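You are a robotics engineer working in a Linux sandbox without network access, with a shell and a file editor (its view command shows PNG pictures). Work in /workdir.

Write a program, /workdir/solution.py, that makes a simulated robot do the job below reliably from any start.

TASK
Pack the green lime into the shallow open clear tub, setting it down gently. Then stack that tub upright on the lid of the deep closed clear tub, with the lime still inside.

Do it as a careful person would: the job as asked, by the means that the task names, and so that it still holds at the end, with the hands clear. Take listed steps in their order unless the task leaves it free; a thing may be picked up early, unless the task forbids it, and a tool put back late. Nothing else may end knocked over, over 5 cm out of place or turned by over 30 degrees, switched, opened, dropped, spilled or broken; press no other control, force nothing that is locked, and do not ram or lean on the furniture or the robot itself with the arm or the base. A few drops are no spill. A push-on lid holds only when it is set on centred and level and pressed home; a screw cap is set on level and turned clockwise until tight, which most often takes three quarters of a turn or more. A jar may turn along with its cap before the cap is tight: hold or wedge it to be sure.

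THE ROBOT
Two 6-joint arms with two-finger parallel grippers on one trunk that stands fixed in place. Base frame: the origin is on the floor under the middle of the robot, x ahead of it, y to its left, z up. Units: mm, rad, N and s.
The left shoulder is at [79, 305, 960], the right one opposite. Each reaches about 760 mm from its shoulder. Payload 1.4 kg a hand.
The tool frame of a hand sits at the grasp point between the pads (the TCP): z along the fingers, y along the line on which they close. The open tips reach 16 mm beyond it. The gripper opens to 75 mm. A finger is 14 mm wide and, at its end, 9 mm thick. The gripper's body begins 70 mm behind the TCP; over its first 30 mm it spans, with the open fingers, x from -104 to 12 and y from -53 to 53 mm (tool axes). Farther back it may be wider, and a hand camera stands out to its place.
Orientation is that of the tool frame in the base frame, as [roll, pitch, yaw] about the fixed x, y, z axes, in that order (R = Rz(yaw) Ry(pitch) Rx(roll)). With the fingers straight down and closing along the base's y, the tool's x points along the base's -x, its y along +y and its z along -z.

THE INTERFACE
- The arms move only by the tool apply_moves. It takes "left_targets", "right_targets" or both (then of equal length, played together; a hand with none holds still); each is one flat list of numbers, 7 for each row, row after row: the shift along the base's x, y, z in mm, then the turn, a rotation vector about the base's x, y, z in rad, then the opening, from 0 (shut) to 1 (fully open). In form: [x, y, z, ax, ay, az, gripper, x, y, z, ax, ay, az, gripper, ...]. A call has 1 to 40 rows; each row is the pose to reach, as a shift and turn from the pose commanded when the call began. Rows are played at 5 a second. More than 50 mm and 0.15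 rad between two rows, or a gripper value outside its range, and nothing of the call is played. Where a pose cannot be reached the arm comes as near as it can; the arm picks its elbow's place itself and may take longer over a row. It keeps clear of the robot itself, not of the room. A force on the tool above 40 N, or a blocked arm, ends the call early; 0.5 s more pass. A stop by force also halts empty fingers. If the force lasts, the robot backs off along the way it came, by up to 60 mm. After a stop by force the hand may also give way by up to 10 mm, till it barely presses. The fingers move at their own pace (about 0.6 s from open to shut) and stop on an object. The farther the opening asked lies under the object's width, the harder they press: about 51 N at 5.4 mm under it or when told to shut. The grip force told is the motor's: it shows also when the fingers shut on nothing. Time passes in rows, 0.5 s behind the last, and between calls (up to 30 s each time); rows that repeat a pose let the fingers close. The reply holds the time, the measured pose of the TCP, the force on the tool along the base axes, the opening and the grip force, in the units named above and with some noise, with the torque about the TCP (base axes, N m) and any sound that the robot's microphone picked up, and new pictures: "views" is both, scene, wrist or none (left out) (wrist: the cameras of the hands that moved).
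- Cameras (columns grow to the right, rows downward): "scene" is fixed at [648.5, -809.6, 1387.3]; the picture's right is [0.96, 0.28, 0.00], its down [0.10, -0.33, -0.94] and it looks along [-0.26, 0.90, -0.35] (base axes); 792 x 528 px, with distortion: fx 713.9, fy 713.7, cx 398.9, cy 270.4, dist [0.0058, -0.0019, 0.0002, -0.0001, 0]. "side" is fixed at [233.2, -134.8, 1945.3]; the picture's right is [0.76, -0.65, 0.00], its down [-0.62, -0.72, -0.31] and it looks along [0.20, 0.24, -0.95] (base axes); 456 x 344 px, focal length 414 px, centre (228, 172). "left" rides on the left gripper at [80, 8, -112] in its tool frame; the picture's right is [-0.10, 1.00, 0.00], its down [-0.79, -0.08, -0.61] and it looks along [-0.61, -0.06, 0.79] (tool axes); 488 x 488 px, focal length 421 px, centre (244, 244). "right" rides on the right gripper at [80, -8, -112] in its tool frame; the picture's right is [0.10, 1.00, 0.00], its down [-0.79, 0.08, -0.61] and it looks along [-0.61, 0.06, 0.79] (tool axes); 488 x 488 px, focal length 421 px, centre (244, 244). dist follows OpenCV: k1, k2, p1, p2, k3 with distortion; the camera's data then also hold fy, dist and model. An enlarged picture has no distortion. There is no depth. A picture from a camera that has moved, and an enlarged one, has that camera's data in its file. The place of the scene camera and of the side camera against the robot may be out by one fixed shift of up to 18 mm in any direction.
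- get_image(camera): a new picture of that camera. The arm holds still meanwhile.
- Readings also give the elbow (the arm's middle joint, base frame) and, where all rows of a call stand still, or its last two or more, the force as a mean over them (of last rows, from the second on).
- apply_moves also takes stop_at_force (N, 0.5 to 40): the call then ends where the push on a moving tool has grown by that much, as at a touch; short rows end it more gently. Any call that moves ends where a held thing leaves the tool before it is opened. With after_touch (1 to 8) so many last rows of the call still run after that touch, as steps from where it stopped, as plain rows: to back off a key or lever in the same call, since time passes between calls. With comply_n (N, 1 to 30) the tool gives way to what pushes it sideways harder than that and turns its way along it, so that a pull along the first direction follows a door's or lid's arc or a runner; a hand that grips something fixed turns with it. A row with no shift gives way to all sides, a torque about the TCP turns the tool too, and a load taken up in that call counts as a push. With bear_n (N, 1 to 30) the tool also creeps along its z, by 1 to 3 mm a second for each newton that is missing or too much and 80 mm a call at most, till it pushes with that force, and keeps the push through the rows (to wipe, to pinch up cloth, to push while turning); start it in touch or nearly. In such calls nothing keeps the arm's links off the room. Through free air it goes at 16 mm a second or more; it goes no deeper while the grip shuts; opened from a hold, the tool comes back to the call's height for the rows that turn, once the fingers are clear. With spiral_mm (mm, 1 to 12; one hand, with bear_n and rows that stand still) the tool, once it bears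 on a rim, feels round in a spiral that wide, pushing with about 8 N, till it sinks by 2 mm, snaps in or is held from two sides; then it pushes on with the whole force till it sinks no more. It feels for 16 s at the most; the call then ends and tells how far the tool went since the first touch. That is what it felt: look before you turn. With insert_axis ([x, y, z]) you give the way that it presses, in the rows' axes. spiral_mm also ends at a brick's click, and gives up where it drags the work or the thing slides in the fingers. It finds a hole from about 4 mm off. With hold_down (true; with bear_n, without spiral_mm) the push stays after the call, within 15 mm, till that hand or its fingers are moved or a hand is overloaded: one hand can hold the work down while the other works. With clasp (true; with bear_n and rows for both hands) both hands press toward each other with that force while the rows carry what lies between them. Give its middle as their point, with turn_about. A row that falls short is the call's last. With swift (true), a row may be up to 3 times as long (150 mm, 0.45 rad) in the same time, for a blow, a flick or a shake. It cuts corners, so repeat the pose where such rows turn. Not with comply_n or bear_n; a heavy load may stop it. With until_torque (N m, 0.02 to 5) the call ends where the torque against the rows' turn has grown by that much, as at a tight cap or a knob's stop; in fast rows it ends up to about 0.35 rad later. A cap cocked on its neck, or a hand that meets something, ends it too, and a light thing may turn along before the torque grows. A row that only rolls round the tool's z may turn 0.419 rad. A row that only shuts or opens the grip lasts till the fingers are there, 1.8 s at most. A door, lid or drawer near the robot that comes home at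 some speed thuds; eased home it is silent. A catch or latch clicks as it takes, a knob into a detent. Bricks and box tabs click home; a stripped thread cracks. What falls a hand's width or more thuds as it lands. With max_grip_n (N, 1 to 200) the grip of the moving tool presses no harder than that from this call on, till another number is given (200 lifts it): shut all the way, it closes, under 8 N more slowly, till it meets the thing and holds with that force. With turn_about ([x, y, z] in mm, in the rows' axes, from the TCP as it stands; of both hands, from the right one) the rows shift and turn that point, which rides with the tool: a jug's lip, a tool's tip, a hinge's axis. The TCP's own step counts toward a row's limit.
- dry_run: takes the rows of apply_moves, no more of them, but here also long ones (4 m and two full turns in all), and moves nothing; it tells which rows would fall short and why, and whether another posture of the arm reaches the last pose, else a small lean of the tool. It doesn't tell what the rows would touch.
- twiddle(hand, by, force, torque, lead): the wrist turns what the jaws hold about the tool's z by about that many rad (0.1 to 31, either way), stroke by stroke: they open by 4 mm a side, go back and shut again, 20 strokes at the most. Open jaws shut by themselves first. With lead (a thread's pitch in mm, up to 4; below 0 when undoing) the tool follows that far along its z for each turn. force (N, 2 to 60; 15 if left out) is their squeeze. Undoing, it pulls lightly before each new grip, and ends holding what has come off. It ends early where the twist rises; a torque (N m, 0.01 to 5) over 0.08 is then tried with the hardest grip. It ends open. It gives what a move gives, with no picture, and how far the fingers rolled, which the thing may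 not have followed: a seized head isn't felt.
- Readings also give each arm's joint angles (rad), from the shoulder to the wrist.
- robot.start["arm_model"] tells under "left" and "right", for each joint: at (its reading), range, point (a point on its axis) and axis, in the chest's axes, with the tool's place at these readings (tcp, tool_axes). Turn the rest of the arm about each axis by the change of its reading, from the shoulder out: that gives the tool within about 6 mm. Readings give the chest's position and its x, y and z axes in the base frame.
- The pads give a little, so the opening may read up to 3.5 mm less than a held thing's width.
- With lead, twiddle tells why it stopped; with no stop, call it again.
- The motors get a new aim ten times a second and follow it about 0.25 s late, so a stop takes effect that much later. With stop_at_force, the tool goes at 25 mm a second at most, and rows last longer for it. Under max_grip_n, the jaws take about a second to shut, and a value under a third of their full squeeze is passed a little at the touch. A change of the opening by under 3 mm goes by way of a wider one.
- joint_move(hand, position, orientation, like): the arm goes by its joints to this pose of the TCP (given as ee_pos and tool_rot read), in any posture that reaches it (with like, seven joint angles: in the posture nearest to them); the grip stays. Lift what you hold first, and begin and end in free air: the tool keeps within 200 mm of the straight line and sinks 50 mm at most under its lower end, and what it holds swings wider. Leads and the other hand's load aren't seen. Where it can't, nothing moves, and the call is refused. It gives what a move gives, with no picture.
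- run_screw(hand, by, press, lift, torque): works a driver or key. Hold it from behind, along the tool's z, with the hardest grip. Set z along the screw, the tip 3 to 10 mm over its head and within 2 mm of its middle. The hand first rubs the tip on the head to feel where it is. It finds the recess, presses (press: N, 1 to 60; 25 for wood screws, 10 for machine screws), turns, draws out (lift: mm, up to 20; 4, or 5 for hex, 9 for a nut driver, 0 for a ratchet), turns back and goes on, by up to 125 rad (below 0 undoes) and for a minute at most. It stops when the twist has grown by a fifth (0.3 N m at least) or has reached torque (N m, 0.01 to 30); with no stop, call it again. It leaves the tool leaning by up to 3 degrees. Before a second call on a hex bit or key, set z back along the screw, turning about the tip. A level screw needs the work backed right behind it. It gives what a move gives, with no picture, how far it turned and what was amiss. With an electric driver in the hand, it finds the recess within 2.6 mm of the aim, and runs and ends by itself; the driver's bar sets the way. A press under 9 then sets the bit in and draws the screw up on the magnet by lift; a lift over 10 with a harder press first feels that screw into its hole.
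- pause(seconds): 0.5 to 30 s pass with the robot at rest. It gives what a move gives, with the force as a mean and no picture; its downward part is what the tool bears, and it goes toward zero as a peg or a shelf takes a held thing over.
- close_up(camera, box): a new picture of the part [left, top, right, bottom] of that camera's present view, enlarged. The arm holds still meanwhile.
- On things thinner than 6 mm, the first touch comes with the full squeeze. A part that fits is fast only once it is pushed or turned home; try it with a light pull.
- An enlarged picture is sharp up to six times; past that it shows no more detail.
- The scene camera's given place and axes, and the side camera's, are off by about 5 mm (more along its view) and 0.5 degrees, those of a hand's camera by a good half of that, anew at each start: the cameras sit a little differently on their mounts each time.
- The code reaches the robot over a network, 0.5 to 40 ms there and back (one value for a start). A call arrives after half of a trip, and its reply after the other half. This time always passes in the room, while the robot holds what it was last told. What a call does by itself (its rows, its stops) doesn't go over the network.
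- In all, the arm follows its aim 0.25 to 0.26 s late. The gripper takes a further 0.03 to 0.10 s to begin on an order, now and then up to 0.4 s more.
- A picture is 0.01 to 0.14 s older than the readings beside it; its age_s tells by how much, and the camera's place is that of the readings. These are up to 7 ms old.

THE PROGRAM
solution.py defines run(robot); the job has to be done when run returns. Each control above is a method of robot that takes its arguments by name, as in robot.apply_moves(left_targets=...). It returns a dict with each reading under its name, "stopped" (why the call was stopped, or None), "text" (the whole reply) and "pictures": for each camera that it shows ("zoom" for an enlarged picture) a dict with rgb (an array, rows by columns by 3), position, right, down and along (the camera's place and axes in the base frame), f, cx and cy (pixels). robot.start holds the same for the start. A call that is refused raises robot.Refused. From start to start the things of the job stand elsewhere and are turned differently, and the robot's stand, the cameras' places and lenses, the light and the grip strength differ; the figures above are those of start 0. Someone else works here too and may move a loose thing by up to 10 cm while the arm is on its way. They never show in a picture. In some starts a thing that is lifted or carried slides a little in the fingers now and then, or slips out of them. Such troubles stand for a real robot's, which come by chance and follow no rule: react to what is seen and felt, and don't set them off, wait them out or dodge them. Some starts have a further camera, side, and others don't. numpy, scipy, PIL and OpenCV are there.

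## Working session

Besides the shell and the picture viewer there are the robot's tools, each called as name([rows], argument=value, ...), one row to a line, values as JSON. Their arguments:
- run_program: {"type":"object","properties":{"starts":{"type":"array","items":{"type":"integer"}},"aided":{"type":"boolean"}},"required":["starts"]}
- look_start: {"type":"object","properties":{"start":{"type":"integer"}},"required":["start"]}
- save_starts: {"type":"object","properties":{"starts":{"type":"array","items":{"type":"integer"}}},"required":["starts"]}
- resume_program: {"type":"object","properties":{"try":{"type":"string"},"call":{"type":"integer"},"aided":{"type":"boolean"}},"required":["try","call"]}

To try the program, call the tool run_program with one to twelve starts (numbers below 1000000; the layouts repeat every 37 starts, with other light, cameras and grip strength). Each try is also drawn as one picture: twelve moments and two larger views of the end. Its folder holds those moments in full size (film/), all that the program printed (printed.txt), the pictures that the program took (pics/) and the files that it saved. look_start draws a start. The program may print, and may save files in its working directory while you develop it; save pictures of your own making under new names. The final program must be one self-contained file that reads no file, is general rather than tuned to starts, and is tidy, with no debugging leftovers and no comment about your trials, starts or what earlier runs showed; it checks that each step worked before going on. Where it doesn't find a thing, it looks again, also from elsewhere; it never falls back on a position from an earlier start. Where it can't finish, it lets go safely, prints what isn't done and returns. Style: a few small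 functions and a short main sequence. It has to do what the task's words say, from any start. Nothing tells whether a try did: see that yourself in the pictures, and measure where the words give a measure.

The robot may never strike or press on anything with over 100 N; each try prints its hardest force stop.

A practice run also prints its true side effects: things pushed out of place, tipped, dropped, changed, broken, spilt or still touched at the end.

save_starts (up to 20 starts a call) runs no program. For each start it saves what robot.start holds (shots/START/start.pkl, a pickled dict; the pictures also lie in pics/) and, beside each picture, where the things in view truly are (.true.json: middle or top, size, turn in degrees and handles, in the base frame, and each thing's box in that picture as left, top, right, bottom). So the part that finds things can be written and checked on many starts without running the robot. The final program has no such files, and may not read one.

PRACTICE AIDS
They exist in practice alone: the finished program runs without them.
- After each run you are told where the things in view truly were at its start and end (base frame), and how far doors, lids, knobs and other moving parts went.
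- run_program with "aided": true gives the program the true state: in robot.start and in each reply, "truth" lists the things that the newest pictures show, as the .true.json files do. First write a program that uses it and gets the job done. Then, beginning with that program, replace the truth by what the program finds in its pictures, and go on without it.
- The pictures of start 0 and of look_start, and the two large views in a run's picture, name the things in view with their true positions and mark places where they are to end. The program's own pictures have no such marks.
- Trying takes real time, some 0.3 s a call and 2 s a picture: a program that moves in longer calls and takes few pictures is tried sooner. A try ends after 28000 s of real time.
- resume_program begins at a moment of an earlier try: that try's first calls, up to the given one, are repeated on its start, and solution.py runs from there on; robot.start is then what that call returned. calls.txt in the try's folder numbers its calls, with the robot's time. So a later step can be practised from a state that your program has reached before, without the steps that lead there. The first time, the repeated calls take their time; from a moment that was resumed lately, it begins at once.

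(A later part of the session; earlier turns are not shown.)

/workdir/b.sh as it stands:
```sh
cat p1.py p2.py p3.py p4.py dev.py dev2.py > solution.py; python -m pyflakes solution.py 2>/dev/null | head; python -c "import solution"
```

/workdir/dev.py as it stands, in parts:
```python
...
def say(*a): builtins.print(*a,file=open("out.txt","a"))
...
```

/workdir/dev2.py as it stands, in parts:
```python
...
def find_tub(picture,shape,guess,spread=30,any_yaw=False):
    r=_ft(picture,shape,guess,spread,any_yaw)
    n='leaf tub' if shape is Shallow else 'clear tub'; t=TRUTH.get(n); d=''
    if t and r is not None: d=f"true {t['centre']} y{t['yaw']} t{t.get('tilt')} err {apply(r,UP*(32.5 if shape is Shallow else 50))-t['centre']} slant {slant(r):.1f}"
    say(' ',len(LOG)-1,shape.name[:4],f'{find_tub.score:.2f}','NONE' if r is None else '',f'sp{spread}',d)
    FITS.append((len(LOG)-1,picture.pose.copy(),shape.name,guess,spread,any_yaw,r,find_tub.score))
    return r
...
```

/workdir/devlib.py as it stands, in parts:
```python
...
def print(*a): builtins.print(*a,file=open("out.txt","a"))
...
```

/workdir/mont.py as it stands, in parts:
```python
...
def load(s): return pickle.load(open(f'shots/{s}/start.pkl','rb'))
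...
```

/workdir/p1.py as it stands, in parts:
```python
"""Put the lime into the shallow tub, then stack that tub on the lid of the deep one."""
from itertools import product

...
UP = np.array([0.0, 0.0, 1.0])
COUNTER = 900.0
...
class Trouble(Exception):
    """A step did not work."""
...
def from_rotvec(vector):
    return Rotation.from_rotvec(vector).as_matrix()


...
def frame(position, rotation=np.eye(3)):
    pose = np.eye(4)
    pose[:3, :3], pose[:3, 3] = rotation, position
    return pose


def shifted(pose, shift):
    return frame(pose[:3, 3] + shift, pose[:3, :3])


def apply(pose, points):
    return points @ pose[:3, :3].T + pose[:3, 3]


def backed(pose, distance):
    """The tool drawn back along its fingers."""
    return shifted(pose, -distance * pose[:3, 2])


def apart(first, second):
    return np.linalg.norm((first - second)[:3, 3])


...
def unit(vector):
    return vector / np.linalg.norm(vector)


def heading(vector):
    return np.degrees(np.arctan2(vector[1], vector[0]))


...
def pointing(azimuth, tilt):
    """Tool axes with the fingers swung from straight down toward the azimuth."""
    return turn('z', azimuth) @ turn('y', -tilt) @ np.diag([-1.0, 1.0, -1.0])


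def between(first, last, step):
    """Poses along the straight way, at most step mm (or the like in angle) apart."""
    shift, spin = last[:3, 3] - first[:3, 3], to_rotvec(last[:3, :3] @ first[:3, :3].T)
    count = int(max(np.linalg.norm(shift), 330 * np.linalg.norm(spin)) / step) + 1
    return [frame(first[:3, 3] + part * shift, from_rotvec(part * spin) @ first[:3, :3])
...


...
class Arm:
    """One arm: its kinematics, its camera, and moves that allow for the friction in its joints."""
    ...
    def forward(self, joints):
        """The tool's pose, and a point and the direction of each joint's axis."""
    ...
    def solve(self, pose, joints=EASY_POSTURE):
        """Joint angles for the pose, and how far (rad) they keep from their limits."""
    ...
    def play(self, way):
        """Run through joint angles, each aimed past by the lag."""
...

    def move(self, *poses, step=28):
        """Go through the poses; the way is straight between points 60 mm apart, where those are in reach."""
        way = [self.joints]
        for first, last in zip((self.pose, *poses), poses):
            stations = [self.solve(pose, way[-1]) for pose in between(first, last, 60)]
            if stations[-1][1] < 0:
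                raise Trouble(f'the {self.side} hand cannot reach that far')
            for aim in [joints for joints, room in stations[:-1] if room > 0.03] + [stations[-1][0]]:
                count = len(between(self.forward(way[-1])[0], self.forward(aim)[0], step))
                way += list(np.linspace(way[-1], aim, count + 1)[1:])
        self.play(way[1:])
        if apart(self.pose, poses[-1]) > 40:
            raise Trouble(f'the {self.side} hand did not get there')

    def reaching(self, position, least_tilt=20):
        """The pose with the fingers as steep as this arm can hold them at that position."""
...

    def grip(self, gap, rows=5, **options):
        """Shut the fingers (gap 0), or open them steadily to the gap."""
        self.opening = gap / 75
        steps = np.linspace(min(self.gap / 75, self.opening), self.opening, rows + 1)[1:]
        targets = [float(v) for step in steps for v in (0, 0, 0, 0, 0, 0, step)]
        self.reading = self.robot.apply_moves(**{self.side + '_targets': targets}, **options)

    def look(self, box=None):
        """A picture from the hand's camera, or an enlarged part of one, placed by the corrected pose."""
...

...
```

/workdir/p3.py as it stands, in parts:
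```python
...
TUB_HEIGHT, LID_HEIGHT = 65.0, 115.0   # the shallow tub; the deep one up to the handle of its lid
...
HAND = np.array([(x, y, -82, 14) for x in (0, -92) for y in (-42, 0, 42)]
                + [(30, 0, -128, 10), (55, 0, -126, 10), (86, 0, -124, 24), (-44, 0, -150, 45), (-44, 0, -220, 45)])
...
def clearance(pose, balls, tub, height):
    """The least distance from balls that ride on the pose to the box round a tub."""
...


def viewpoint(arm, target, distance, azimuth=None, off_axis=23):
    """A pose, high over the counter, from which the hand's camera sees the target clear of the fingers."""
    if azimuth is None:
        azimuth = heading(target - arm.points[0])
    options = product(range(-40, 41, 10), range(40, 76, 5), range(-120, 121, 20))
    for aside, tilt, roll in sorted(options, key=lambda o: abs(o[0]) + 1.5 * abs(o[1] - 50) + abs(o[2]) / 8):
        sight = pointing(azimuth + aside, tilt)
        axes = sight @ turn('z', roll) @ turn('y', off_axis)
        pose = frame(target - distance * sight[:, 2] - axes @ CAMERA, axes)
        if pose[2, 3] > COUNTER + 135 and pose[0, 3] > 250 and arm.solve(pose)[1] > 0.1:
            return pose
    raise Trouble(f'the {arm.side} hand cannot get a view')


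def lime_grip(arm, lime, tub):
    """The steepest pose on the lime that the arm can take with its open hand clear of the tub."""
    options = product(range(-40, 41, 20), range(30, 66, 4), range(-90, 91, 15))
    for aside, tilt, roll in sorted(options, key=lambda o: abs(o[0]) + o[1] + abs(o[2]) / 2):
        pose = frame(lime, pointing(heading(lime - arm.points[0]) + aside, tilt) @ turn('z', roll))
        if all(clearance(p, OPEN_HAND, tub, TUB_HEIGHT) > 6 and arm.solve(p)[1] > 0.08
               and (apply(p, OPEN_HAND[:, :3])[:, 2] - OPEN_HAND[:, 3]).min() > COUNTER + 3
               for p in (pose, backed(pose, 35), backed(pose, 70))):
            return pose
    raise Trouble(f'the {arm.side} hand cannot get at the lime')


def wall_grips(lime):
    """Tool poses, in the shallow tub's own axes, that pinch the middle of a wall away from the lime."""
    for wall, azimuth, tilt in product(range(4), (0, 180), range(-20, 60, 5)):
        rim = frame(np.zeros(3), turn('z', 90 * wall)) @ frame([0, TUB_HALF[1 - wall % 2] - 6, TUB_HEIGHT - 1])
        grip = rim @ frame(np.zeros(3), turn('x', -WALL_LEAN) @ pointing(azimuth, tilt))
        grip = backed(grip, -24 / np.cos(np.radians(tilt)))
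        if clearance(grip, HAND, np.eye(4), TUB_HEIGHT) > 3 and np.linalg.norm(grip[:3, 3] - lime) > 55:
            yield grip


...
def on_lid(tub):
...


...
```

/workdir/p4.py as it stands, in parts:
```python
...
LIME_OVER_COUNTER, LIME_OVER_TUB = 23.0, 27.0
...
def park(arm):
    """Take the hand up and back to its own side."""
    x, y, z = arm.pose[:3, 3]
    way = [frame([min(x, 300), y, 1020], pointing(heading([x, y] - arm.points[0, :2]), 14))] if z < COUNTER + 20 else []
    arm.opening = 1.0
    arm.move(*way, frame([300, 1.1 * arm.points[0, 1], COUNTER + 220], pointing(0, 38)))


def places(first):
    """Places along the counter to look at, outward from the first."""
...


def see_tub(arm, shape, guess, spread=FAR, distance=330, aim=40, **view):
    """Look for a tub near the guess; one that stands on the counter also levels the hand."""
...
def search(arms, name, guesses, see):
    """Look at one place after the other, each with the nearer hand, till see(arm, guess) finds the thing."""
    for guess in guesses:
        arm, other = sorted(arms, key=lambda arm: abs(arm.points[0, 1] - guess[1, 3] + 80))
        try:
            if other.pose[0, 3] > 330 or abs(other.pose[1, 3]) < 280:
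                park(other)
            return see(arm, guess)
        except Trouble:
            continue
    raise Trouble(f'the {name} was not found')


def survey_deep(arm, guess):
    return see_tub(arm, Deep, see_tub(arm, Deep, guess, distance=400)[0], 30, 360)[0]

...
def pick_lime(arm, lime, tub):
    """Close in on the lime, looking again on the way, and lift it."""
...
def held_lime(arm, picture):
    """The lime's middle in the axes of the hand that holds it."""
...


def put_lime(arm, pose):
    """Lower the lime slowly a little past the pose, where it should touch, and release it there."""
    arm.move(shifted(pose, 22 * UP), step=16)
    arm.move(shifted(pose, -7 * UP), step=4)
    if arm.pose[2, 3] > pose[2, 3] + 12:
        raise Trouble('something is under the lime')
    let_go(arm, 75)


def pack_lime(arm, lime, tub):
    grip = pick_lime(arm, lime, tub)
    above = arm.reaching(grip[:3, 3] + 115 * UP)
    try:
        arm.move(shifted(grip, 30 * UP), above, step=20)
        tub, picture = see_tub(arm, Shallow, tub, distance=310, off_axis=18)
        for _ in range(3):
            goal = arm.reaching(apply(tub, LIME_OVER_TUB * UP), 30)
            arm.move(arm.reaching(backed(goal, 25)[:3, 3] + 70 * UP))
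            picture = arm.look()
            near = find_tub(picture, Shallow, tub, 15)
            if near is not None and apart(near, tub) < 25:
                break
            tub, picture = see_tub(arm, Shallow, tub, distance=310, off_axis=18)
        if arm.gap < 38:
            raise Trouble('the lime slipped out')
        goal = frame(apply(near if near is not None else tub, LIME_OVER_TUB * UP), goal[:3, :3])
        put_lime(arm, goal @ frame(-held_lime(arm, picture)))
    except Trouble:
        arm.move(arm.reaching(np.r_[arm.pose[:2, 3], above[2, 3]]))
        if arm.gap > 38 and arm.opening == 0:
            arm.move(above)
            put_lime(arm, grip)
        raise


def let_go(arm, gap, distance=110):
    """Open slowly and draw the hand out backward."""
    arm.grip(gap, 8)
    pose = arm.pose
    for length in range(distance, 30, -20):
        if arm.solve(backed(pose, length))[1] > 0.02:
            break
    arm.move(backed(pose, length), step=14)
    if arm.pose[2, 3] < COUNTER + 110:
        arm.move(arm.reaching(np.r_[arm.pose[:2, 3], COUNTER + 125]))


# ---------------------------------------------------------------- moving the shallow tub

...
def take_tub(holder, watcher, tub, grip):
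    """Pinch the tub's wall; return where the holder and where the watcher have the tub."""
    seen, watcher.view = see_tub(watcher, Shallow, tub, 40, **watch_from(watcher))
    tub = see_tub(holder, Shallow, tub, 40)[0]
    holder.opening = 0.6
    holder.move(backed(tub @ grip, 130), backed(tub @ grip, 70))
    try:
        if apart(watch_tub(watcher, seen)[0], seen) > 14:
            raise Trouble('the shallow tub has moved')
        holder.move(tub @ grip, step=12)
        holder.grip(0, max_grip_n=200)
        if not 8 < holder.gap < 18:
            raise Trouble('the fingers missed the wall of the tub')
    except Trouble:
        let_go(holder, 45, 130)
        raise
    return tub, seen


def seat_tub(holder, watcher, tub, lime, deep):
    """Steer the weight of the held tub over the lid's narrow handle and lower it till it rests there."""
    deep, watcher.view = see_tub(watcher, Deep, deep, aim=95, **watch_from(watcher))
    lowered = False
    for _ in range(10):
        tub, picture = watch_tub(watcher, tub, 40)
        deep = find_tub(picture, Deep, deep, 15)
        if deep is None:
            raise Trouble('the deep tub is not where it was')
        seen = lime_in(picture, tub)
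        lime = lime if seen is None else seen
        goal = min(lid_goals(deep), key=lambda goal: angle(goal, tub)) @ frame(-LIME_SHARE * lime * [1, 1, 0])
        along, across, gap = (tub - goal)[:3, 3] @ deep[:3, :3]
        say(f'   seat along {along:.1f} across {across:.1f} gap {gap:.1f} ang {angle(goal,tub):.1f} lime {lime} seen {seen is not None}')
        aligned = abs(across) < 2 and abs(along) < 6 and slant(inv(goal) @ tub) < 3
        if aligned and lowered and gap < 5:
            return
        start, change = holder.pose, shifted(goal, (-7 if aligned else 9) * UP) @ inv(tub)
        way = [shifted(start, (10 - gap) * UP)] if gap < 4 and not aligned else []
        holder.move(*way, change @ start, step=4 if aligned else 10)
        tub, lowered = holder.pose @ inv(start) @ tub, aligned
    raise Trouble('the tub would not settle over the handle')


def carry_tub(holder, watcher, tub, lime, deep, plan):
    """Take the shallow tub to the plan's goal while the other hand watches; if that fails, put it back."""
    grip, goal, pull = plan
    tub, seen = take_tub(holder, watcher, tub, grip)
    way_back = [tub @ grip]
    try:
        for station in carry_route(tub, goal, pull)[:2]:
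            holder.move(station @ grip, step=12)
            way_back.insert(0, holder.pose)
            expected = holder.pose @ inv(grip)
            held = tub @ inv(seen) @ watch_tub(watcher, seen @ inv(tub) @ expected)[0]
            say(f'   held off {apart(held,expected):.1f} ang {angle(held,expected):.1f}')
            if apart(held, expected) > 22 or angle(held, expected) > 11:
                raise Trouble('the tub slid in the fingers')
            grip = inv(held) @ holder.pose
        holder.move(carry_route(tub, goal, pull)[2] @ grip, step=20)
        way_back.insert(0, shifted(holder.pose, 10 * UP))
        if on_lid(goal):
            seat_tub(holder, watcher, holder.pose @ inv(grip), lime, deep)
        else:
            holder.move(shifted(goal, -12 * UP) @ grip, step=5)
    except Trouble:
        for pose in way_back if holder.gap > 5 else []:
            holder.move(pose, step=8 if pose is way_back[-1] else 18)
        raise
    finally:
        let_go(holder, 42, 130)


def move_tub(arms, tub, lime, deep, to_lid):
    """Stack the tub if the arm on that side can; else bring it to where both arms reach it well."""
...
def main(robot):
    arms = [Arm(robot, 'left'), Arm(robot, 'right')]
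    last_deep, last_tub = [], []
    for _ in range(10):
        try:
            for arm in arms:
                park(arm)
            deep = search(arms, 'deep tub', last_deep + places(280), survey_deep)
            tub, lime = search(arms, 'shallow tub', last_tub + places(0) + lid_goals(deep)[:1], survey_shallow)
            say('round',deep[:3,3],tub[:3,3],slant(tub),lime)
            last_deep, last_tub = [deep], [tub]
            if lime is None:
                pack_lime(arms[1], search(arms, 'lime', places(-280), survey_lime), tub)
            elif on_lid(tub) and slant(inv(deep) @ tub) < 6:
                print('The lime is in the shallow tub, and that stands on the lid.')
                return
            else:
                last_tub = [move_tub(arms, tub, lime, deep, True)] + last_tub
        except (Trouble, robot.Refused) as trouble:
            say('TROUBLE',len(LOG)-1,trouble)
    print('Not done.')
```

run_program(starts=[0,8,12], aided=true)

```text
start 0: the program ran to its end; ended at 612 s after 276 calls; force stops 0; side effects: none; picture: runs/018_start0/film.png
truly, at the start (base frame, mm): lime middle [526.0, -174.0, 923.0], turned -54.0 degrees; leaf tub middle [557.0, -4.0, 932.0], turned 80.0 degrees; tub lid middle [490.0, 280.0, 1006.0], turned -90.0 degrees; clear tub middle [490.0, 280.0, 950.0], turned -90.0 degrees; chicory leaf middle [453.0, 620.0, 907.0], turned -88.0 degrees; baking drawer middle [527.0, 572.0, 731.0], slid to 0.0 (shut 0.0, open 380.0); chicory leaf middle [533.0, 620.0, 906.0], turned -88.0 degrees; sponge middle [665.0, -470.0, 916.0]; hard cheese middle [666.0, -202.0, 918.0], turned -75.0 degrees; chicory leaf middle [493.0, 761.0, 906.0], turned -88.0 degrees; cloth drawer middle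 [527.0, 38.0, 731.0], slid to 0.0 (shut 0.0, open 380.0); tin drawer middle [527.0, 572.0, 559.0], slid to 0.0 (shut 0.0, open 380.0)
truly, at the end (base frame, mm): lime middle [554.0, -166.0, 924.0], turned -48.0 degrees; leaf tub middle [557.0, -4.0, 932.0], turned 80.0 degrees; tub lid middle [490.0, 280.0, 1006.0], turned -90.0 degrees; hard cheese middle [666.0, -202.0, 918.0], turned -75.0 degrees; dial middle [700.0, -80.0, 948.0], turned to 0.0 degrees (shut 0.0, open 355.0); kitchen timer middle [700.0, -80.0, 917.0], turned -90.0 degrees; clear tub middle [490.0, 280.0, 950.0], turned -90.0 degrees; sponge middle [665.0, -470.0, 916.0]; cloth drawer middle [527.0, 38.0, 731.0], slid to 0.0 (shut 0.0, open 380.0); stewed tomato middle [796.0, 5.0, 916.0], turned 0.0 degrees; stewed tomato middle [773.0, 43.0, 915.0], turned -63.0 degrees; tomato dish middle [795.0, 30.0, 916.0], turned -90.0 degrees; chicory leaf middle [453.0, 620.0, 907.0], turned -88.0 degrees; steel mixing bowl middle [860.0, -340.0, 962.0], turned -90.0 degrees; stewed tomato middle [817.0, 43.0, 917.0], turned 148.0 degrees; chicory leaf middle [533.0, 620.0, 906.0], turned -88.0 degrees
truly, parts that move: baking drawer slides from 0 (shut) to 380 (open) mm: 0 at the start, 0 to 0 on the way, 0 at the end; cloth drawer slides from 0 (shut) to 380 (open) mm: 0 at the start, 0 to 0 on the way, 0 at the end; tin drawer slides from 0 (shut) to 380 (open) mm: 0 at the start, 0 to 0 on the way, 0 at the end; dial turns from 0 (shut) to 355 (open) degrees: 0 at the start, 0 to 0 on the way, 0 at the end
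Not done.

start 8: the program ran to its end; ended at 172 s after 67 calls; force stops 0; side effects: none; picture: runs/018_start8/film.png
truly, at the start (base frame, mm): lime middle [576.0, -260.0, 923.0], turned -32.0 degrees; leaf tub middle [519.0, -14.0, 932.0], turned 37.0 degrees; tub lid middle [540.0, 330.0, 1006.0], turned -90.0 degrees; clear tub middle [540.0, 330.0, 950.0], turned -90.0 degrees; cloth drawer middle [577.0, 88.0, 731.0], slid to 0.0 (shut 0.0, open 380.0); sponge middle [715.0, -420.0, 916.0]; chicory leaf middle [503.0, 670.0, 907.0], turned -88.0 degrees; hard cheese middle [716.0, -152.0, 918.0], turned -75.0 degrees; baking drawer middle [577.0, 622.0, 731.0], slid to 0.0 (shut 0.0, open 380.0)
truly, at the end (base frame, mm): lime middle [539.0, 330.0, 1042.0], turned -39.0 degrees; leaf tub middle [538.0, 332.0, 1047.0], turned -1.0 degrees; tub lid middle [540.0, 330.0, 1006.0], turned -90.0 degrees; clear tub middle [540.0, 330.0, 950.0], turned -90.0 degrees
truly, parts that move: cloth drawer slides from 0 (shut) to 380 (open) mm: 0 at the start, 0 to 0 on the way, 0 at the end; baking drawer slides from 0 (shut) to 380 (open) mm: 0 at the start, 0 to 0 on the way, 0 at the end; dial turns from 0 (shut) to 355 (open) degrees: 0 at the start, 0 to 0 on the way, 0 at the end
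The lime is in the shallow tub, and that stands on the lid.

start 12: the program ran to its end; ended at 289 s after 131 calls; force stops 0; side effects: none; picture: runs/018_start12/film.png
truly, at the start (base frame, mm): lime middle [636.0, -279.0, 923.0], turned -15.0 degrees; leaf tub middle [545.0, 2.0, 932.0], turned -135.0 degrees; tub lid middle [590.0, 280.0, 1006.0], turned -90.0 degrees; clear tub middle [590.0, 280.0, 950.0], turned -90.0 degrees; chicory leaf middle [553.0, 620.0, 907.0], turned -88.0 degrees; cloth drawer middle [627.0, 38.0, 731.0], slid to 0.0 (shut 0.0, open 380.0); baking drawer middle [627.0, 572.0, 731.0], slid to 0.0 (shut 0.0, open 380.0)
truly, at the end (base frame, mm): lime middle [724.0, -261.0, 921.0], turned -124.0 degrees; leaf tub middle [545.0, 2.0, 932.0], turned -135.0 degrees; tub lid middle [590.0, 280.0, 1006.0], turned -90.0 degrees; clear tub middle [590.0, 280.0, 950.0], turned -90.0 degrees; chicory leaf middle [553.0, 620.0, 907.0], turned -88.0 degrees
truly, parts that move: cloth drawer slides from 0 (shut) to 380 (open) mm: 0 at the start, 0 to 0 on the way, 0 at the end; baking drawer slides from 0 (shut) to 380 (open) mm: 0 at the start, 0 to 0 on the way, 0 at the end; dial turns from 0 (shut) to 355 (open) degrees: 0 at the start, 0 to 0 on the way, 0 at the end
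Not done.
```

```bash
cd /workdir; for s in 0 12; do head -22 runs/018_start$s/out.txt | cut -c1-200; grep TROUBLE runs/018_start$s/out.txt; echo; done; cat runs/018_start8/out.txt | cut -c1-200
```

```text
  4 deep 0.48  sp130 true [490.0, 280.0, 950.0] y-90.0 t0 err [ -5.   -5.4 -10.9] slant 4.1
  6 deep 0.51  sp30 true [490.0, 280.0, 950.0] y-90.0 t0 err [3.  5.4 2. ] slant 1.1
  9 shal 0.76  sp130 true [557.0, -4.0, 932.0] y80.0 t0 err [0.3 2.7 5.5] slant 4.5
round [489.9 285.5 900. ] [551.2  11.1 900. ] 0.004688684755968431 None
  20 shal 0.46  sp130 true [557.0, -4.0, 932.0] y80.0 t0 err [ 0.6 10.3  2.9] slant 1.6
  22 shal 0.33  sp15 true [557.0, -4.0, 932.0] y80.0 t0 err [ 2.9  3.6 -1. ] slant 1.9
TROUBLE 28 the right hand cannot reach that far
  32 deep 0.51  sp130 true [490.0, 280.0, 950.0] y-90.0 t0 err [-0.2  2.9 -0.3] slant 2.5
  34 deep 0.50  sp30 true [490.0, 280.0, 950.0] y-90.0 t0 err [ 4.8 -0.9 -2.4] slant 2.3
  37 shal 0.78  sp130 true [557.0, -4.0, 932.0] y80.0 t0 err [-9.   9.  -3.4] slant 1.9
round [488.3 280.9 900. ] [553.1   8.1 900. ] 0.00035631013382652607 None
  48 shal 0.46  sp130 true [557.0, -4.0, 932.0] y80.0 t0 err [1.4 8.6 2.5] slant 1.8
  50 shal 0.35  sp15 true [557.0, -4.0, 932.0] y80.0 t0 err [ 2.4  2.1 -0.8] slant 1.8
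TROUBLE 56 the right hand cannot reach that far
  60 deep 0.54  sp130 true [490.0, 280.0, 950.0] y-90.0 t0 err [-1.2 -1.2  1.5] slant 1.3
  62 deep 0.52  sp30 true [490.0, 280.0, 950.0] y-90.0 t0 err [ 1.1 -0.4 -2.4] slant 0.6
  65 shal 0.78  sp130 true [557.0, -4.0, 932.0] y80.0 t0 err [-8.4  7.  -3.6] slant 1.8
round [489.7 278.7 900. ] [553.2   6.4 900. ] 0.00028655904818316116 None
  76 shal 0.44  sp130 true [557.0, -4.0, 932.0] y80.0 t0 err [2.1 7.4 2.5] slant 1.7
  78 shal 0.32  sp15 true [557.0, -4.0, 932.0] y80.0 t0 err [ 2.2  1.6 -1.1] slant 1.5
TROUBLE 84 the right hand cannot reach that far
  88 deep 0.52  sp130 true [490.0, 280.0, 950.0] y-90.0 t0 err [ 3.3 -0.7  4.3] slant 0.9
TROUBLE 28 the right hand cannot reach that far
TROUBLE 56 the right hand cannot reach that far
TROUBLE 84 the right hand cannot reach that far
TROUBLE 112 the right hand cannot reach that far
TROUBLE 140 the right hand cannot reach that far
TROUBLE 166 something is under the lime
TROUBLE 194 the right hand cannot reach that far
TROUBLE 220 something is under the lime
TROUBLE 248 the right hand cannot reach that far
TROUBLE 276 the right hand cannot reach that far

  4 deep 0.48  sp130 true [590.0, 280.0, 950.0] y-90.0 t0 err [ 3.1  3.8 15.1] slant 3.2
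  6 deep 0.49  sp30 true [590.0, 280.0, 950.0] y-90.0 t0 err [-1.   8.   3.6] slant 1.8
  9 shal 0.74  sp130 true [545.0, 2.0, 932.0] y-135.0 t0 err [ -1.9  -3.5 -15.5] slant 2.5
round [583.9 287.7 900. ] [551.2  -3.8 900. ] 0.00081639825371842 None
TROUBLE 19 the right hand cannot reach that far
  23 deep 0.52  sp130 true [590.0, 280.0, 950.0] y-90.0 t0 err [-7.2  8.9  0.5] slant 0.0
  25 deep 0.48  sp30 true [590.0, 280.0, 950.0] y-90.0 t0 err [-7.1 10.1 -0.2] slant 0.2
  28 shal 0.74  sp130 true [545.0, 2.0, 932.0] y-135.0 t0 err [-1.1 -4.6 -1.5] slant 2.1
round [583.4 289.7 900. ] [549.6   0.9 900. ] 0.0004583214070553868 None
TROUBLE 43 the right hand cannot reach that far
  47 deep 0.52  sp130 true [590.0, 280.0, 950.0] y-90.0 t0 err [-5.7  8.1 -1.3] slant 0.3
  49 deep 0.48  sp30 true [590.0, 280.0, 950.0] y-90.0 t0 err [-7.5  7.1  1.1] slant 0.1
  52 shal 0.73  sp130 true [545.0, 2.0, 932.0] y-135.0 t0 err [ 4.4  2.2 -1.1] slant 1.2
round [582.9 287.  900. ] [548.8   0.2 900. ] 9.837680703322998e-05 None
TROUBLE 54 the right hand cannot get a view
  58 deep 0.48  sp130 true [590.0, 280.0, 950.0] y-90.0 t0 err [-7.1  9.1 -1. ] slant 0.1
  60 deep 0.47  sp30 true [590.0, 280.0, 950.0] y-90.0 t0 err [-6.1 10.5  1. ] slant 0.6
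  63 shal 0.74  sp130 true [545.0, 2.0, 932.0] y-135.0 t0 err [ 4.1 -2.3  0.7] slant 0.1
round [582.3 291.3 900. ] [549.2  -0.5 900. ] 0.0 None
TROUBLE 65 the right hand cannot get a view
  69 deep 0.49  sp130 true [590.0, 280.0, 950.0] y-90.0 t0 err [-7.7 10.  -2.2] slant 0.5
  71 deep 0.46  sp30 true [590.0, 280.0, 950.0] y-90.0 t0 err [-7.4  8.   1.8] slant 0.2
TROUBLE 19 the right hand cannot reach that far
TROUBLE 43 the right hand cannot reach that far
TROUBLE 54 the right hand cannot get a view
TROUBLE 65 the right hand cannot get a view
TROUBLE 76 the right hand cannot get a view
TROUBLE 87 the right hand cannot get a view
TROUBLE 98 the right hand cannot get a view
TROUBLE 109 the right hand cannot get a view
TROUBLE 120 the right hand cannot get a view
TROUBLE 131 the right hand cannot get a view

  4 deep 0.53  sp130 true [540.0, 330.0, 950.0] y-90.0 t0 err [ 9.  -9.5 -2.3] slant 2.6
  6 deep 0.56  sp30 true [540.0, 330.0, 950.0] y-90.0 t0 err [ 6.7 -8.3 -4. ] slant 1.8
  9 shal 0.67  sp130 true [519.0, -14.0, 932.0] y37.0 t0 err [ -0.8  -3.6 -14.7] slant 4.2
round [542.2 324.3 900. ] [528.7 -27.1 900. ] 0.0038293372746858382 None
  20 shal 0.61  sp130 true [519.0, -14.0, 932.0] y37.0 t0 err [ 3.1 -9.2 -1. ] slant 2.9
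  22 shal 0.37  sp15 true [519.0, -14.0, 932.0] y37.0 t0 err [ 5.5 -0.1  1.1] slant 0.2
  30 deep 0.55  sp130 true [540.0, 330.0, 950.0] y-90.0 t0 err [ 2.5 -6.7  1.1] slant 0.7
  32 deep 0.52  sp30 true [540.0, 330.0, 950.0] y-90.0 t0 err [ 0.9 -4.6 -1.9] slant 0.6
  35 shal 0.73  sp130 true [521.0, -15.0, 932.0] y37.0 t0 err [  8.  -13.   -3.1] slant 1.8
round [541.5 323.7 900. ] [533.3 -24.1 900. ] 0.00029049264081694036 [-0.3  2.4 27. ]
   plan left [30.7 67.5 40.9] [ 541.5  323.7 1015. ] (0, 0)
  38 shal 0.70  sp40 true [521.0, -15.0, 932.0] y37.0 t0 err [-6.5 24.  13.1] slant 6.3
  40 shal 0.58  sp40 true [521.0, -15.0, 932.0] y37.0 t0 err [-2.1 -1.9  2.8] slant 0.8
  42 shal 0.76  sp30 true [521.0, -15.0, 932.0] y37.0 t0 err [-0.5  1.2  0.4] slant 0.0
  46 shal 0.73  sp30 true [512.0, -12.0, 948.0] y35.0 t4 err [ 0.3  0.9 -0.2] slant 3.8
   held off 1.3 ang 1.8
  48 shal 0.52  sp30 true [522.0, -20.0, 1086.0] y36.0 t0 err [ 0.2  1.9 -0.6] slant 0.3
   held off 2.5 ang 0.3
  51 deep 0.52  sp130 true [540.0, 330.0, 950.0] y-90.0 t0 err [ 2.7 -3.6  3.1] slant 1.1
  52 shal 0.51  sp40 true [549.0, 326.0, 1084.0] y2.0 t2 err [ 2.8 -1.  -1.9] slant 1.9
  52 deep 0.54  sp15 true [540.0, 330.0, 950.0] y-90.0 t0 err [ 3.5  1.3 -1. ] slant 0.7
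   seat along 5.8 across 7.9 gap 35.6 ang 3.4 lime [-0.3  2.4 27. ] seen False
  54 shal 0.59  sp40 true [541.0, 330.0, 1056.0] y-1.0 t1 err [ 2.7  0.2 -1.7] slant 0.3
  54 deep 0.52  sp15 true [540.0, 330.0, 950.0] y-90.0 t0 err [ 2.9  1.7 -0.9] slant 1.8
   seat along 0.3 across 1.7 gap 7.6 ang 1.7 lime [-0.8  3.8 27. ] seen True
  56 shal 0.57  sp40 true [538.0, 331.0, 1048.0] y-1.0 t1 err [ 3.9  0.8 -2.6] slant 2.5
  56 deep 0.55  sp15 true [540.0, 330.0, 950.0] y-90.0 t0 err [2.9 0.2 1.6] slant 1.9
   seat along -3.4 across 0.7 gap -3.8 ang 1.1 lime [-0.5  4.1 27. ] seen True
  63 deep 0.47  sp130 true [540.0, 330.0, 950.0] y-90.0 t0 err [ 4.8 -3.6  2.9] slant 1.0
  65 deep 0.49  sp30 true [540.0, 330.0, 950.0] y-90.0 t0 err [ 0.3 -3.7 -1.3] slant 1.3
  67 shal 0.68  sp130 true [538.0, 332.0, 1047.0] y-1.0 t2 err [  1.5 -11.7   4.3] slant 0.7
round [536.6 326.9 900. ] [ 539.7  319.9 1018.8] 0.6818592794140383 [ 0.6  2.8 27. ]
END 67 172.0
```

```bash
cd /workdir; python - <<'E'
from tp import *
st=pickle.load(open(f'shots/0/start.pkl','rb')); left,right=[Arm(types.SimpleNamespace(start=st),h) for h in('left','right')]
print('r from base axis:',list(range(200,780,40)))
for z in (925,960,1000,1040,1080,1120,1160):
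    o=[]
    for r in range(200,780,40):
        ts=[t for t in range(0,92,2) if right.solve(frame([60+r,-300,z],pointing(0,t)))[1]>0.08]
        o.append(f"{ts[0]}-{ts[-1]}" if ts else '-')
    print(z,*[f"{x:6}" for x in o])
E
sed -n 10,45p runs/018_start12/calls.txt | cut -c1-150
```

```text
r from base axis: [200, 240, 280, 320, 360, 400, 440, 480, 520, 560, 600, 640, 680, 720, 760]
925 0-64   0-64   0-68   0-74   0-86   0-88   4-88   10-90  18-90  28-90  36-90  44-90  54-90  66-90  80-90 
960 0-68   0-74   0-76   0-80   0-90   2-90   8-90   14-90  22-90  30-90  40-90  48-90  58-90  68-90  82-90 
1000 0-74   0-84   0-84   2-88   4-90   8-90   14-90  20-90  26-90  36-90  44-90  52-90  60-90  72-90  86-90 
1040 8-80   8-90   8-90   10-90  12-90  16-90  20-90  26-90  32-90  40-90  48-90  56-90  66-90  76-90  -     
1080 20-86  18-90  16-90  18-90  20-90  22-90  26-90  32-90  38-90  46-90  54-90  62-90  70-90  80-90  -     
1120 30-90  26-90  26-90  26-90  28-90  30-90  34-90  38-90  46-90  52-90  60-90  66-90  76-90  86-90  -     
1160 38-90  36-90  34-90  34-90  34-90  36-90  40-90  46-90  52-90  58-90  66-90  72-90  82-90  -      -     
10 29.1 s apply_moves
11 29.2 s get_image
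12 32.0 s apply_moves
13 32.1 s get_image
14 34.3 s apply_moves
15 34.4 s get_image
16 36.6 s apply_moves
17 40.5 s apply_moves
18 43.0 s apply_moves
19 44.2 s apply_moves
20 45.3 s apply_moves
21 49.9 s apply_moves
22 51.6 s apply_moves
23 51.7 s get_image
24 55.1 s apply_moves
25 55.1 s get_image
26 57.9 s apply_moves
27 60.8 s apply_moves
28 60.9 s get_image
29 65.4 s apply_moves
30 65.4 s get_image
31 73.2 s apply_moves
32 73.2 s get_image
33 78.6 s apply_moves
34 78.6 s get_image
35 81.1 s apply_moves
36 84.4 s apply_moves
37 87.1 s apply_moves
38 88.5 s apply_moves
39 90.6 s apply_moves
40 93.1 s apply_moves
41 95.7 s apply_moves
42 98.2 s apply_moves
43 100.2 s apply_moves
44 101.3 s apply_moves
45 105.9 s apply_moves
```

```bash
cd /workdir; cat > lg.py <<'E'
import pickle,sys,numpy as np
np.set_printoptions(suppress=True,linewidth=200,precision=1)
log=pickle.load(open(sys.argv[1]+'/log.pkl','rb'))
for i in range(int(sys.argv[2]),min(len(log),int(sys.argv[3])+1)):
    n,k,r=log[i]; s=[x for x in('left','right') if x+'_targets' in k]; o=''
    if s: s=s[0]; o=f"{s} rows {len(k[s+'_targets'])//7} {np.array(r[s+'_ee_pos'])} gap {r[s+'_finger_gap']} F {np.array(r[s+'_contact_force'])} t {r['time']} {(r['stopped'] or '')[:60]}"
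    else: o=str(k)
    print(i,o,*[f"{t['name']} {t['centre']} t{t.get('tilt')}" for t in r.get('truth',[]) if t['name'] in('lime','leaf tub')])
E
python lg.py runs/018_start12 10 45
```

```text
10 right rows 16 [ 354.7 -287.4 1108.1] gap 75.1 F [2.4 1.4 1.3] t 29.1  lime [636.0, -279.0, 923.0] t0 leaf tub [545.0, 2.0, 932.0] t0
11 {'camera': 'right'} lime [636.0, -279.0, 923.0] t0 leaf tub [545.0, 2.0, 932.0] t0
12 right rows 10 [ 558.8 -285.6 1025. ] gap 75.1 F [2.9 0.1 2.5] t 32.0  lime [636.0, -279.0, 923.0] t0 leaf tub [545.0, 2.0, 932.0] t0
13 {'camera': 'right'} lime [636.0, -279.0, 923.0] t0 leaf tub [545.0, 2.0, 932.0] t0
14 right rows 8 [ 600.5 -282.9  971.9] gap 75.1 F [ 2.9 -0.3  1.4] t 34.3  lime [636.0, -279.0, 923.0] t0 leaf tub [545.0, 2.0, 932.0] t0
15 {'camera': 'right'} lime [636.0, -279.0, 923.0] t0 leaf tub [545.0, 2.0, 932.0] t0
16 right rows 8 [ 639.2 -277.2  917.3] gap 75.1 F [ 4.3 -0.2  1.7] t 36.6  lime [636.0, -279.0, 923.0] t0 leaf tub [545.0, 2.0, 932.0] t0
17 right rows 7 [ 639.6 -277.1  917.5] gap 46.2 F [-1.1 -0.8  0.1] t 40.5  lime [636.0, -278.0, 923.0] t0 leaf tub [545.0, 2.0, 932.0] t0
18 right rows 8 [ 641.2 -278.  1022.9] gap 46.1 F [ 0.   0.3 -1.8] t 43.0  lime [638.0, -277.0, 1030.0] t13 leaf tub [545.0, 2.0, 932.0] t0
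19 right rows 3 [ 640.1 -276.6 1032.4] gap 46.1 F [ 3.9 -0.4 -1.2] t 44.2  lime [636.0, -278.0, 1040.0] t14 leaf tub [545.0, 2.0, 932.0] t0
20 left rows 3 [ 301.8  329.  1117. ] gap 75.1 F [-0.9  0.6 -2.2] t 45.3  lime [636.0, -278.0, 1040.0] t14 leaf tub [545.0, 2.0, 932.0] t0
21 right rows 20 [ 299.7 -329.6 1119.3] gap 75.0 F [2.2 2.1 2.1] t 49.9  lime [724.0, -263.0, 921.0] t129 leaf tub [545.0, 2.0, 932.0] t0
22 left rows 6 [ 401.   292.7 1137.5] gap 75.1 F [-5.3  0.6 -7.2] t 51.6  lime [724.0, -263.0, 921.0] t129 leaf tub [545.0, 2.0, 932.0] t0
23 {'camera': 'left'} lime [724.0, -263.0, 921.0] t129 leaf tub [545.0, 2.0, 932.0] t0
24 left rows 4 [ 427.7  292.3 1109.7] gap 75.1 F [ 0.1 -0.2  0.9] t 55.1  lime [724.0, -263.0, 921.0] t129 leaf tub [545.0, 2.0, 932.0] t0
25 {'camera': 'left'} lime [724.0, -263.0, 921.0] t129 leaf tub [545.0, 2.0, 932.0] t0
26 left rows 8 [ 296.8  328.6 1123. ] gap 75.1 F [ 2.4 -1.1  2. ] t 57.9  lime [724.0, -263.0, 921.0] t129 leaf tub [545.0, 2.0, 932.0] t0
27 right rows 12 [ 410.6  -99.4 1107.3] gap 75.0 F [-4.8 -2.1 -5.5] t 60.8  lime [724.0, -263.0, 921.0] t129 leaf tub [545.0, 2.0, 932.0] t0
28 {'camera': 'right'} lime [724.0, -263.0, 921.0] t129 leaf tub [545.0, 2.0, 932.0] t0
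29 right rows 10 [ 355.5 -287.7 1113.5] gap 75.0 F [1.1 1.5 2.2] t 65.4  lime [724.0, -263.0, 921.0] t129 leaf tub [545.0, 2.0, 932.0] t0
30 {'camera': 'right'} lime [724.0, -263.0, 921.0] t129 leaf tub [545.0, 2.0, 932.0] t0
31 right rows 29 [ 659.2 -244.9 1022.8] gap 75.0 F [ 1.3 -0.3  0. ] t 73.2  lime [724.0, -263.0, 921.0] t129 leaf tub [545.0, 2.0, 932.0] t0
32 {'camera': 'right'} lime [724.0, -263.0, 921.0] t129 leaf tub [545.0, 2.0, 932.0] t0
33 right rows 22 [ 663.1 -265.7  963.5] gap 75.0 F [ 3.3 -0.7 -0.3] t 78.6  lime [724.0, -263.0, 921.0] t129 leaf tub [545.0, 2.0, 932.0] t0
34 {'camera': 'right'} lime [724.0, -263.0, 921.0] t129 leaf tub [545.0, 2.0, 932.0] t0
35 right rows 9 [ 728.8 -261.9  926. ] gap 75.0 F [-0.1 -0.6  1.1] t 81.1  lime [724.0, -263.0, 921.0] t129 leaf tub [545.0, 2.0, 932.0] t0
36 right rows 7 [ 728.5 -262.1  919.4] gap 52.7 F [-5.  -0.8  0.2] t 84.4  lime [723.0, -262.0, 921.0] t130 leaf tub [545.0, 2.0, 932.0] t0
37 right rows 8 [ 727.2 -262.6 1026.2] gap 52.7 F [ 4.   0.6 -1. ] t 87.1  lime [722.0, -261.0, 1028.0] t124 leaf tub [545.0, 2.0, 932.0] t0
38 right rows 3 [ 728.3 -261.9 1032.8] gap 52.7 F [10.7  0.7  1.9] t 88.5  lime [722.0, -263.0, 1034.0] t123 leaf tub [545.0, 2.0, 932.0] t0
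39 right rows 8 [ 726.6 -262.2  939.3] gap 52.7 F [-1.3 -0.5 -0.2] t 90.6  lime [720.0, -260.0, 941.0] t130 leaf tub [545.0, 2.0, 932.0] t0
40 right rows 10 [ 729.5 -259.8  919.5] gap 52.7 F [5.2 0.1 0.4] t 93.1  lime [724.0, -260.0, 921.0] t129 leaf tub [545.0, 2.0, 932.0] t0
41 right rows 8 [ 729.6 -260.6  919.2] gap 72.5 F [ 0.  -0.4  0.5] t 95.7  lime [724.0, -261.0, 921.0] t129 leaf tub [545.0, 2.0, 932.0] t0
42 right rows 10 [ 640.2 -266.2  980.3] gap 72.5 F [5.7 0.7 0.3] t 98.2  lime [724.0, -261.0, 921.0] t129 leaf tub [545.0, 2.0, 932.0] t0
43 right rows 6 [ 639.4 -265.3 1019. ] gap 72.5 F [ 8.7 -0.1  2.8] t 100.2  lime [724.0, -261.0, 921.0] t129 leaf tub [545.0, 2.0, 932.0] t0
44 left rows 3 [ 303.   332.3 1120. ] gap 75.1 F [ 0.1 -1.5 -2.1] t 101.3  lime [724.0, -261.0, 921.0] t129 leaf tub [545.0, 2.0, 932.0] t0
45 right rows 20 [ 300.2 -328.3 1118.6] gap 72.5 F [1.3 0.1 1.4] t 105.9  lime [724.0, -261.0, 921.0] t129 leaf tub [545.0, 2.0, 932.0] t0
```

```bash
cd /workdir; python - <<'E'
from tp import *
np.set_printoptions(precision=2)
for run,calls in (('runs/018_start12',(14,16,18,19)),('runs/018_start0',range(20,29))):
  log=pickle.load(open(run+'/log.pkl','rb'))
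  right=Arm(types.SimpleNamespace(start=log[0][2]),'right')
  for c in calls:
    if 'left_ee_pos' not in log[c][2]: continue
    right.reading=log[c][2]; P=right.pose; print(c,right.joints,P[:3,3],right.solve(P,right.joints)[1],log[c][2]['text'].split('\n')[0][:100])
print(right.limits)
E
```

```text
14 [ 0.02  0.88  0.64  1.13  1.52 -0.01] [ 600.74 -282.41  971.08] 0.1935 time: 34.3
16 [0.03 1.11 0.41 1.1  1.52 0.  ] [ 639.2  -277.32  917.11] 0.07999999999999999 time: 36.6
18 [ 0.02  0.84  0.58  0.97  1.51 -0.  ] [ 641.3  -277.24 1022.16] 0.16749999999999998 time: 43.0
19 [ 0.03  0.81  0.61  0.95  1.52 -0.  ] [ 640.11 -276.97 1031.79] 0.1805 time: 44.2
21 [ 0.58  0.83  0.58  1.04  1.66 -0.02] [ 542.03   -2.58 1023.13] 0.16299999999999998 time: 47.8
23 [ 0.58  0.84  0.49  1.09  1.66 -0.02] [ 541.2    -4.21 1044.76] 0.12 time: 50.0
24 [ 0.29  0.67  0.74  1.26  1.65 -0.01] [ 528.03 -173.28 1029.13] 0.246 time: 52.7
25 [ 0.29  0.52  1.33  0.77  1.65 -0.03] [ 526.83 -175.04  948.4 ] 0.5415 time: 54.9
26 [ 0.29  0.52  1.41  0.66  1.65 -0.02] [ 531.31 -170.89  930.14] 0.581 time: 57.4
27 [ 0.3   0.53  1.43  0.65  1.64 -0.02] [ 528.14 -169.75  920.48] 0.5895 time: 59.5
28 [ 0.3   0.29  1.39  0.94  1.65 -0.01] [ 472.29 -187.45 1017.36] 0.568 time: 62.0
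[[-2.58  3.02]
 [-1.54  2.06]
 [ 0.03  3.05]
 [-1.54  1.54]
 [ 0.03  3.11]
 [-2.06  2.06]]
```

```bash
cd /workdir; python - <<'E'
s=open('p1.py').read()
i=s.index('    def move(self'); j=s.index('    def grip(self')
s=s[:i]+'''    def reaching(self, pose, give=60):
        """The pose, with the fingers swung outward by as many degrees as it takes to reach it, up to give."""
        outward = unit(np.cross(pose[:3, 3] - self.points[0], UP))
        for swing in range(0, give + 1, 2):
            easier = frame(pose[:3, 3], from_rotvec(np.radians(swing) * outward) @ pose[:3, :3])
            if self.solve(easier)[1] > (0.04 if swing else 0.01):
                return easier
        raise Trouble(f'the {self.side} hand cannot reach that far')

    def move(self, *poses, step=28, give=60):
        """Go through the poses, step mm a row; the way is straight as far as the joints allow."""
        way, poses = [self.joints], [self.reaching(pose, give) for pose in poses]
        for first, last in zip((self.pose, *poses), poses):
            stations = [self.solve(pose, way[-1]) for pose in between(first, last, 60)[:-1]]
            for aim in [joints for joints, room in stations if room > 0.03] + [self.solve(last)[0]]:
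                count = len(between(self.forward(way[-1])[0], self.forward(aim)[0], step))
                way += list(np.linspace(way[-1], aim, count + 1)[1:])
        self.play(way[1:])
        if apart(self.pose, poses[-1]) > 40:
            raise Trouble(f'the {self.side} hand did not get there')

    def facing(self, position, tilt=30):
        """A pose at the position with the fingers pointing down and away from the shoulder."""
        return self.reaching(frame(position, pointing(heading(position - self.points[0]), tilt)))

'''+s[j:]
s=s.replace('from itertools','from contextlib import suppress\nfrom itertools')
open('p1.py','w').write(s)
s=open('p3.py').read()
s=s.replace('''    options = product(range(-40, 41, 10), range(40, 76, 5), range(-120, 121, 20))
    for aside, tilt, roll in sorted(options, key=lambda o: abs(o[0]) + 1.5 * abs(o[1] - 50) + abs(o[2]) / 8):''','''    options = product(range(-40, 41, 10), range(40, 76, 5), range(-120, 121, 20), (0, 40, 90))
    for aside, tilt, roll, farther in sorted(options, key=lambda o: np.abs(np.subtract(o, [0, 50, 0, 0])) @ [1, 1.5, 0.12, 0.3]):''')
s=s.replace("target - distance * sight","target - (distance + farther) * sight").replace("COUNTER + 135","COUNTER + 125")
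s=s.replace("arm.solve(p)[1] > 0.08","arm.solve(p)[1] > 0.12").replace("range(30, 66, 4)","range(30, 76, 4)")
s=s.replace('''def wall_grips''','''def can_pack(arm, tub):
    """Whether the hand reaches the middle of the tub without touching its rim."""
    with suppress(Trouble):
        return not on_lid(tub) and clearance(arm.facing(apply(tub, 20 * UP)), HAND, tub, TUB_HEIGHT) > 0
    return False


def wall_grips''')
open('p3.py','w').write(s)

s=open('p4.py').read()
s=s.replace('''    way = [frame([min(x, 300), y, 1020], pointing(heading([x, y] - arm.points[0, :2]), 14))] if z < COUNTER + 20 else []
''','''    way = [arm.facing(np.array([min(x, 300) if z < COUNTER else x, y, COUNTER + 125]), 14)] if z < COUNTER + 110 else []
''')
i=s.index('def put_lime'); j=s.index('# ---------------------------------------------------------------- moving')
s=s[:i]+'''def put_lime(arm, pose):
    """Lower the lime slowly a little past the pose, where it should touch, and release it there."""
    arm.move(shifted(pose, 22 * UP), step=16)
    arm.move(shifted(pose, -7 * UP), step=4)
    say(f'   put lag {arm.pose[2,3]-pose[2,3]:.1f}')
    if arm.pose[2, 3] > pose[2, 3] + 14:
        raise Trouble('something is under the lime')
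    let_go(arm, 75)


def hover_over(arm, tub):
    """Bring the lime over the tub; return the tub as seen from there, and the picture."""
    for _ in range(3):
        tub = see_tub(arm, Shallow, tub, distance=310, off_axis=18)[0]
        arm.move(shifted(backed(arm.facing(apply(tub, LIME_OVER_TUB * UP)), 25), 65 * UP))
        picture = arm.look()
        near = find_tub(picture, Shallow, tub, 15)
        if near is not None and apart(near, tub) < 25:
            return near, picture
    raise Trouble('the shallow tub keeps moving')


def pack_lime(arm, lime, tub):
    """Take the lime and set it down in the middle of the tub; if that fails, put it back."""
    grip = pick_lime(arm, lime, tub)
    above = shifted(grip, 115 * UP)
    try:
        arm.move(above, step=20)
        tub, picture = hover_over(arm, tub)
        if arm.gap < 38:
            raise Trouble('the lime slipped out')
        put_lime(arm, arm.facing(apply(tub, LIME_OVER_TUB * UP)) @ frame(-held_lime(arm, picture)))
    except Trouble:
        if arm.opening == 0:
            put_back(arm, [frame([*arm.pose[:2, 3], above[2, 3]], arm.pose[:3, :3]), above, grip], 75)
        raise


def let_go(arm, gap):
    """Open slowly and draw the hand out backward."""
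    arm.grip(gap, 8)
    arm.move(backed(arm.pose, 60), backed(arm.pose, 130), step=14)


def put_back(arm, way, gap, give=60):
    """Take what the hand still holds back along the way, slowly at its end, and let go."""
    for pose in [*way[:-1], shifted(way[-1], 20 * UP), shifted(way[-1], -6 * UP)]:
        with suppress(Trouble):
            if arm.gap > 5:
                arm.move(pose, step=4 if apart(pose, way[-1]) < 10 else 16, give=give)
    let_go(arm, gap)


'''+s[j:]
s=s.replace("let_go(holder, 45, 130)","let_go(holder, 45)")
s=s.replace('''    except Trouble:
        for pose in way_back if holder.gap > 5 else []:
            holder.move(pose, step=8 if pose is way_back[-1] else 18)
        raise
    finally:
        let_go(holder, 42, 130)
''','''    except Trouble:
        put_back(holder, way_back, 42, give=12)
        raise
    let_go(holder, 42)
''')
s=s.replace("holder.move(station @ grip, step=12)","holder.move(station @ grip, step=12, give=8)").replace("[2] @ grip, step=20)","[2] @ grip, step=20, give=8)").replace("@ grip, step=5)","@ grip, step=5, give=8)").replace("step=4 if aligned else 10)","step=4 if aligned else 10, give=4)")
s=s.replace('''                pack_lime(arms[1], search(arms, 'lime', places(-280), survey_lime), tub)
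''','''                lime = search(arms, 'lime', places(-280), survey_lime)
                arm, other = sorted(arms, key=lambda arm: abs(arm.points[0, 1] - lime[1]))
                if can_pack(arm, tub):
                    pack_lime(arm, lime, tub)
                else:
                    last_tub = [move_tub(arms, tub, np.zeros(3), deep, False)] + last_tub
''')
s=s.replace("                print('The lime is","                park(arms[0]); park(arms[1])\n                print('The lime is")
open('p4.py','w').write(s)
E
sh b.sh
```

```text
(no output)
```

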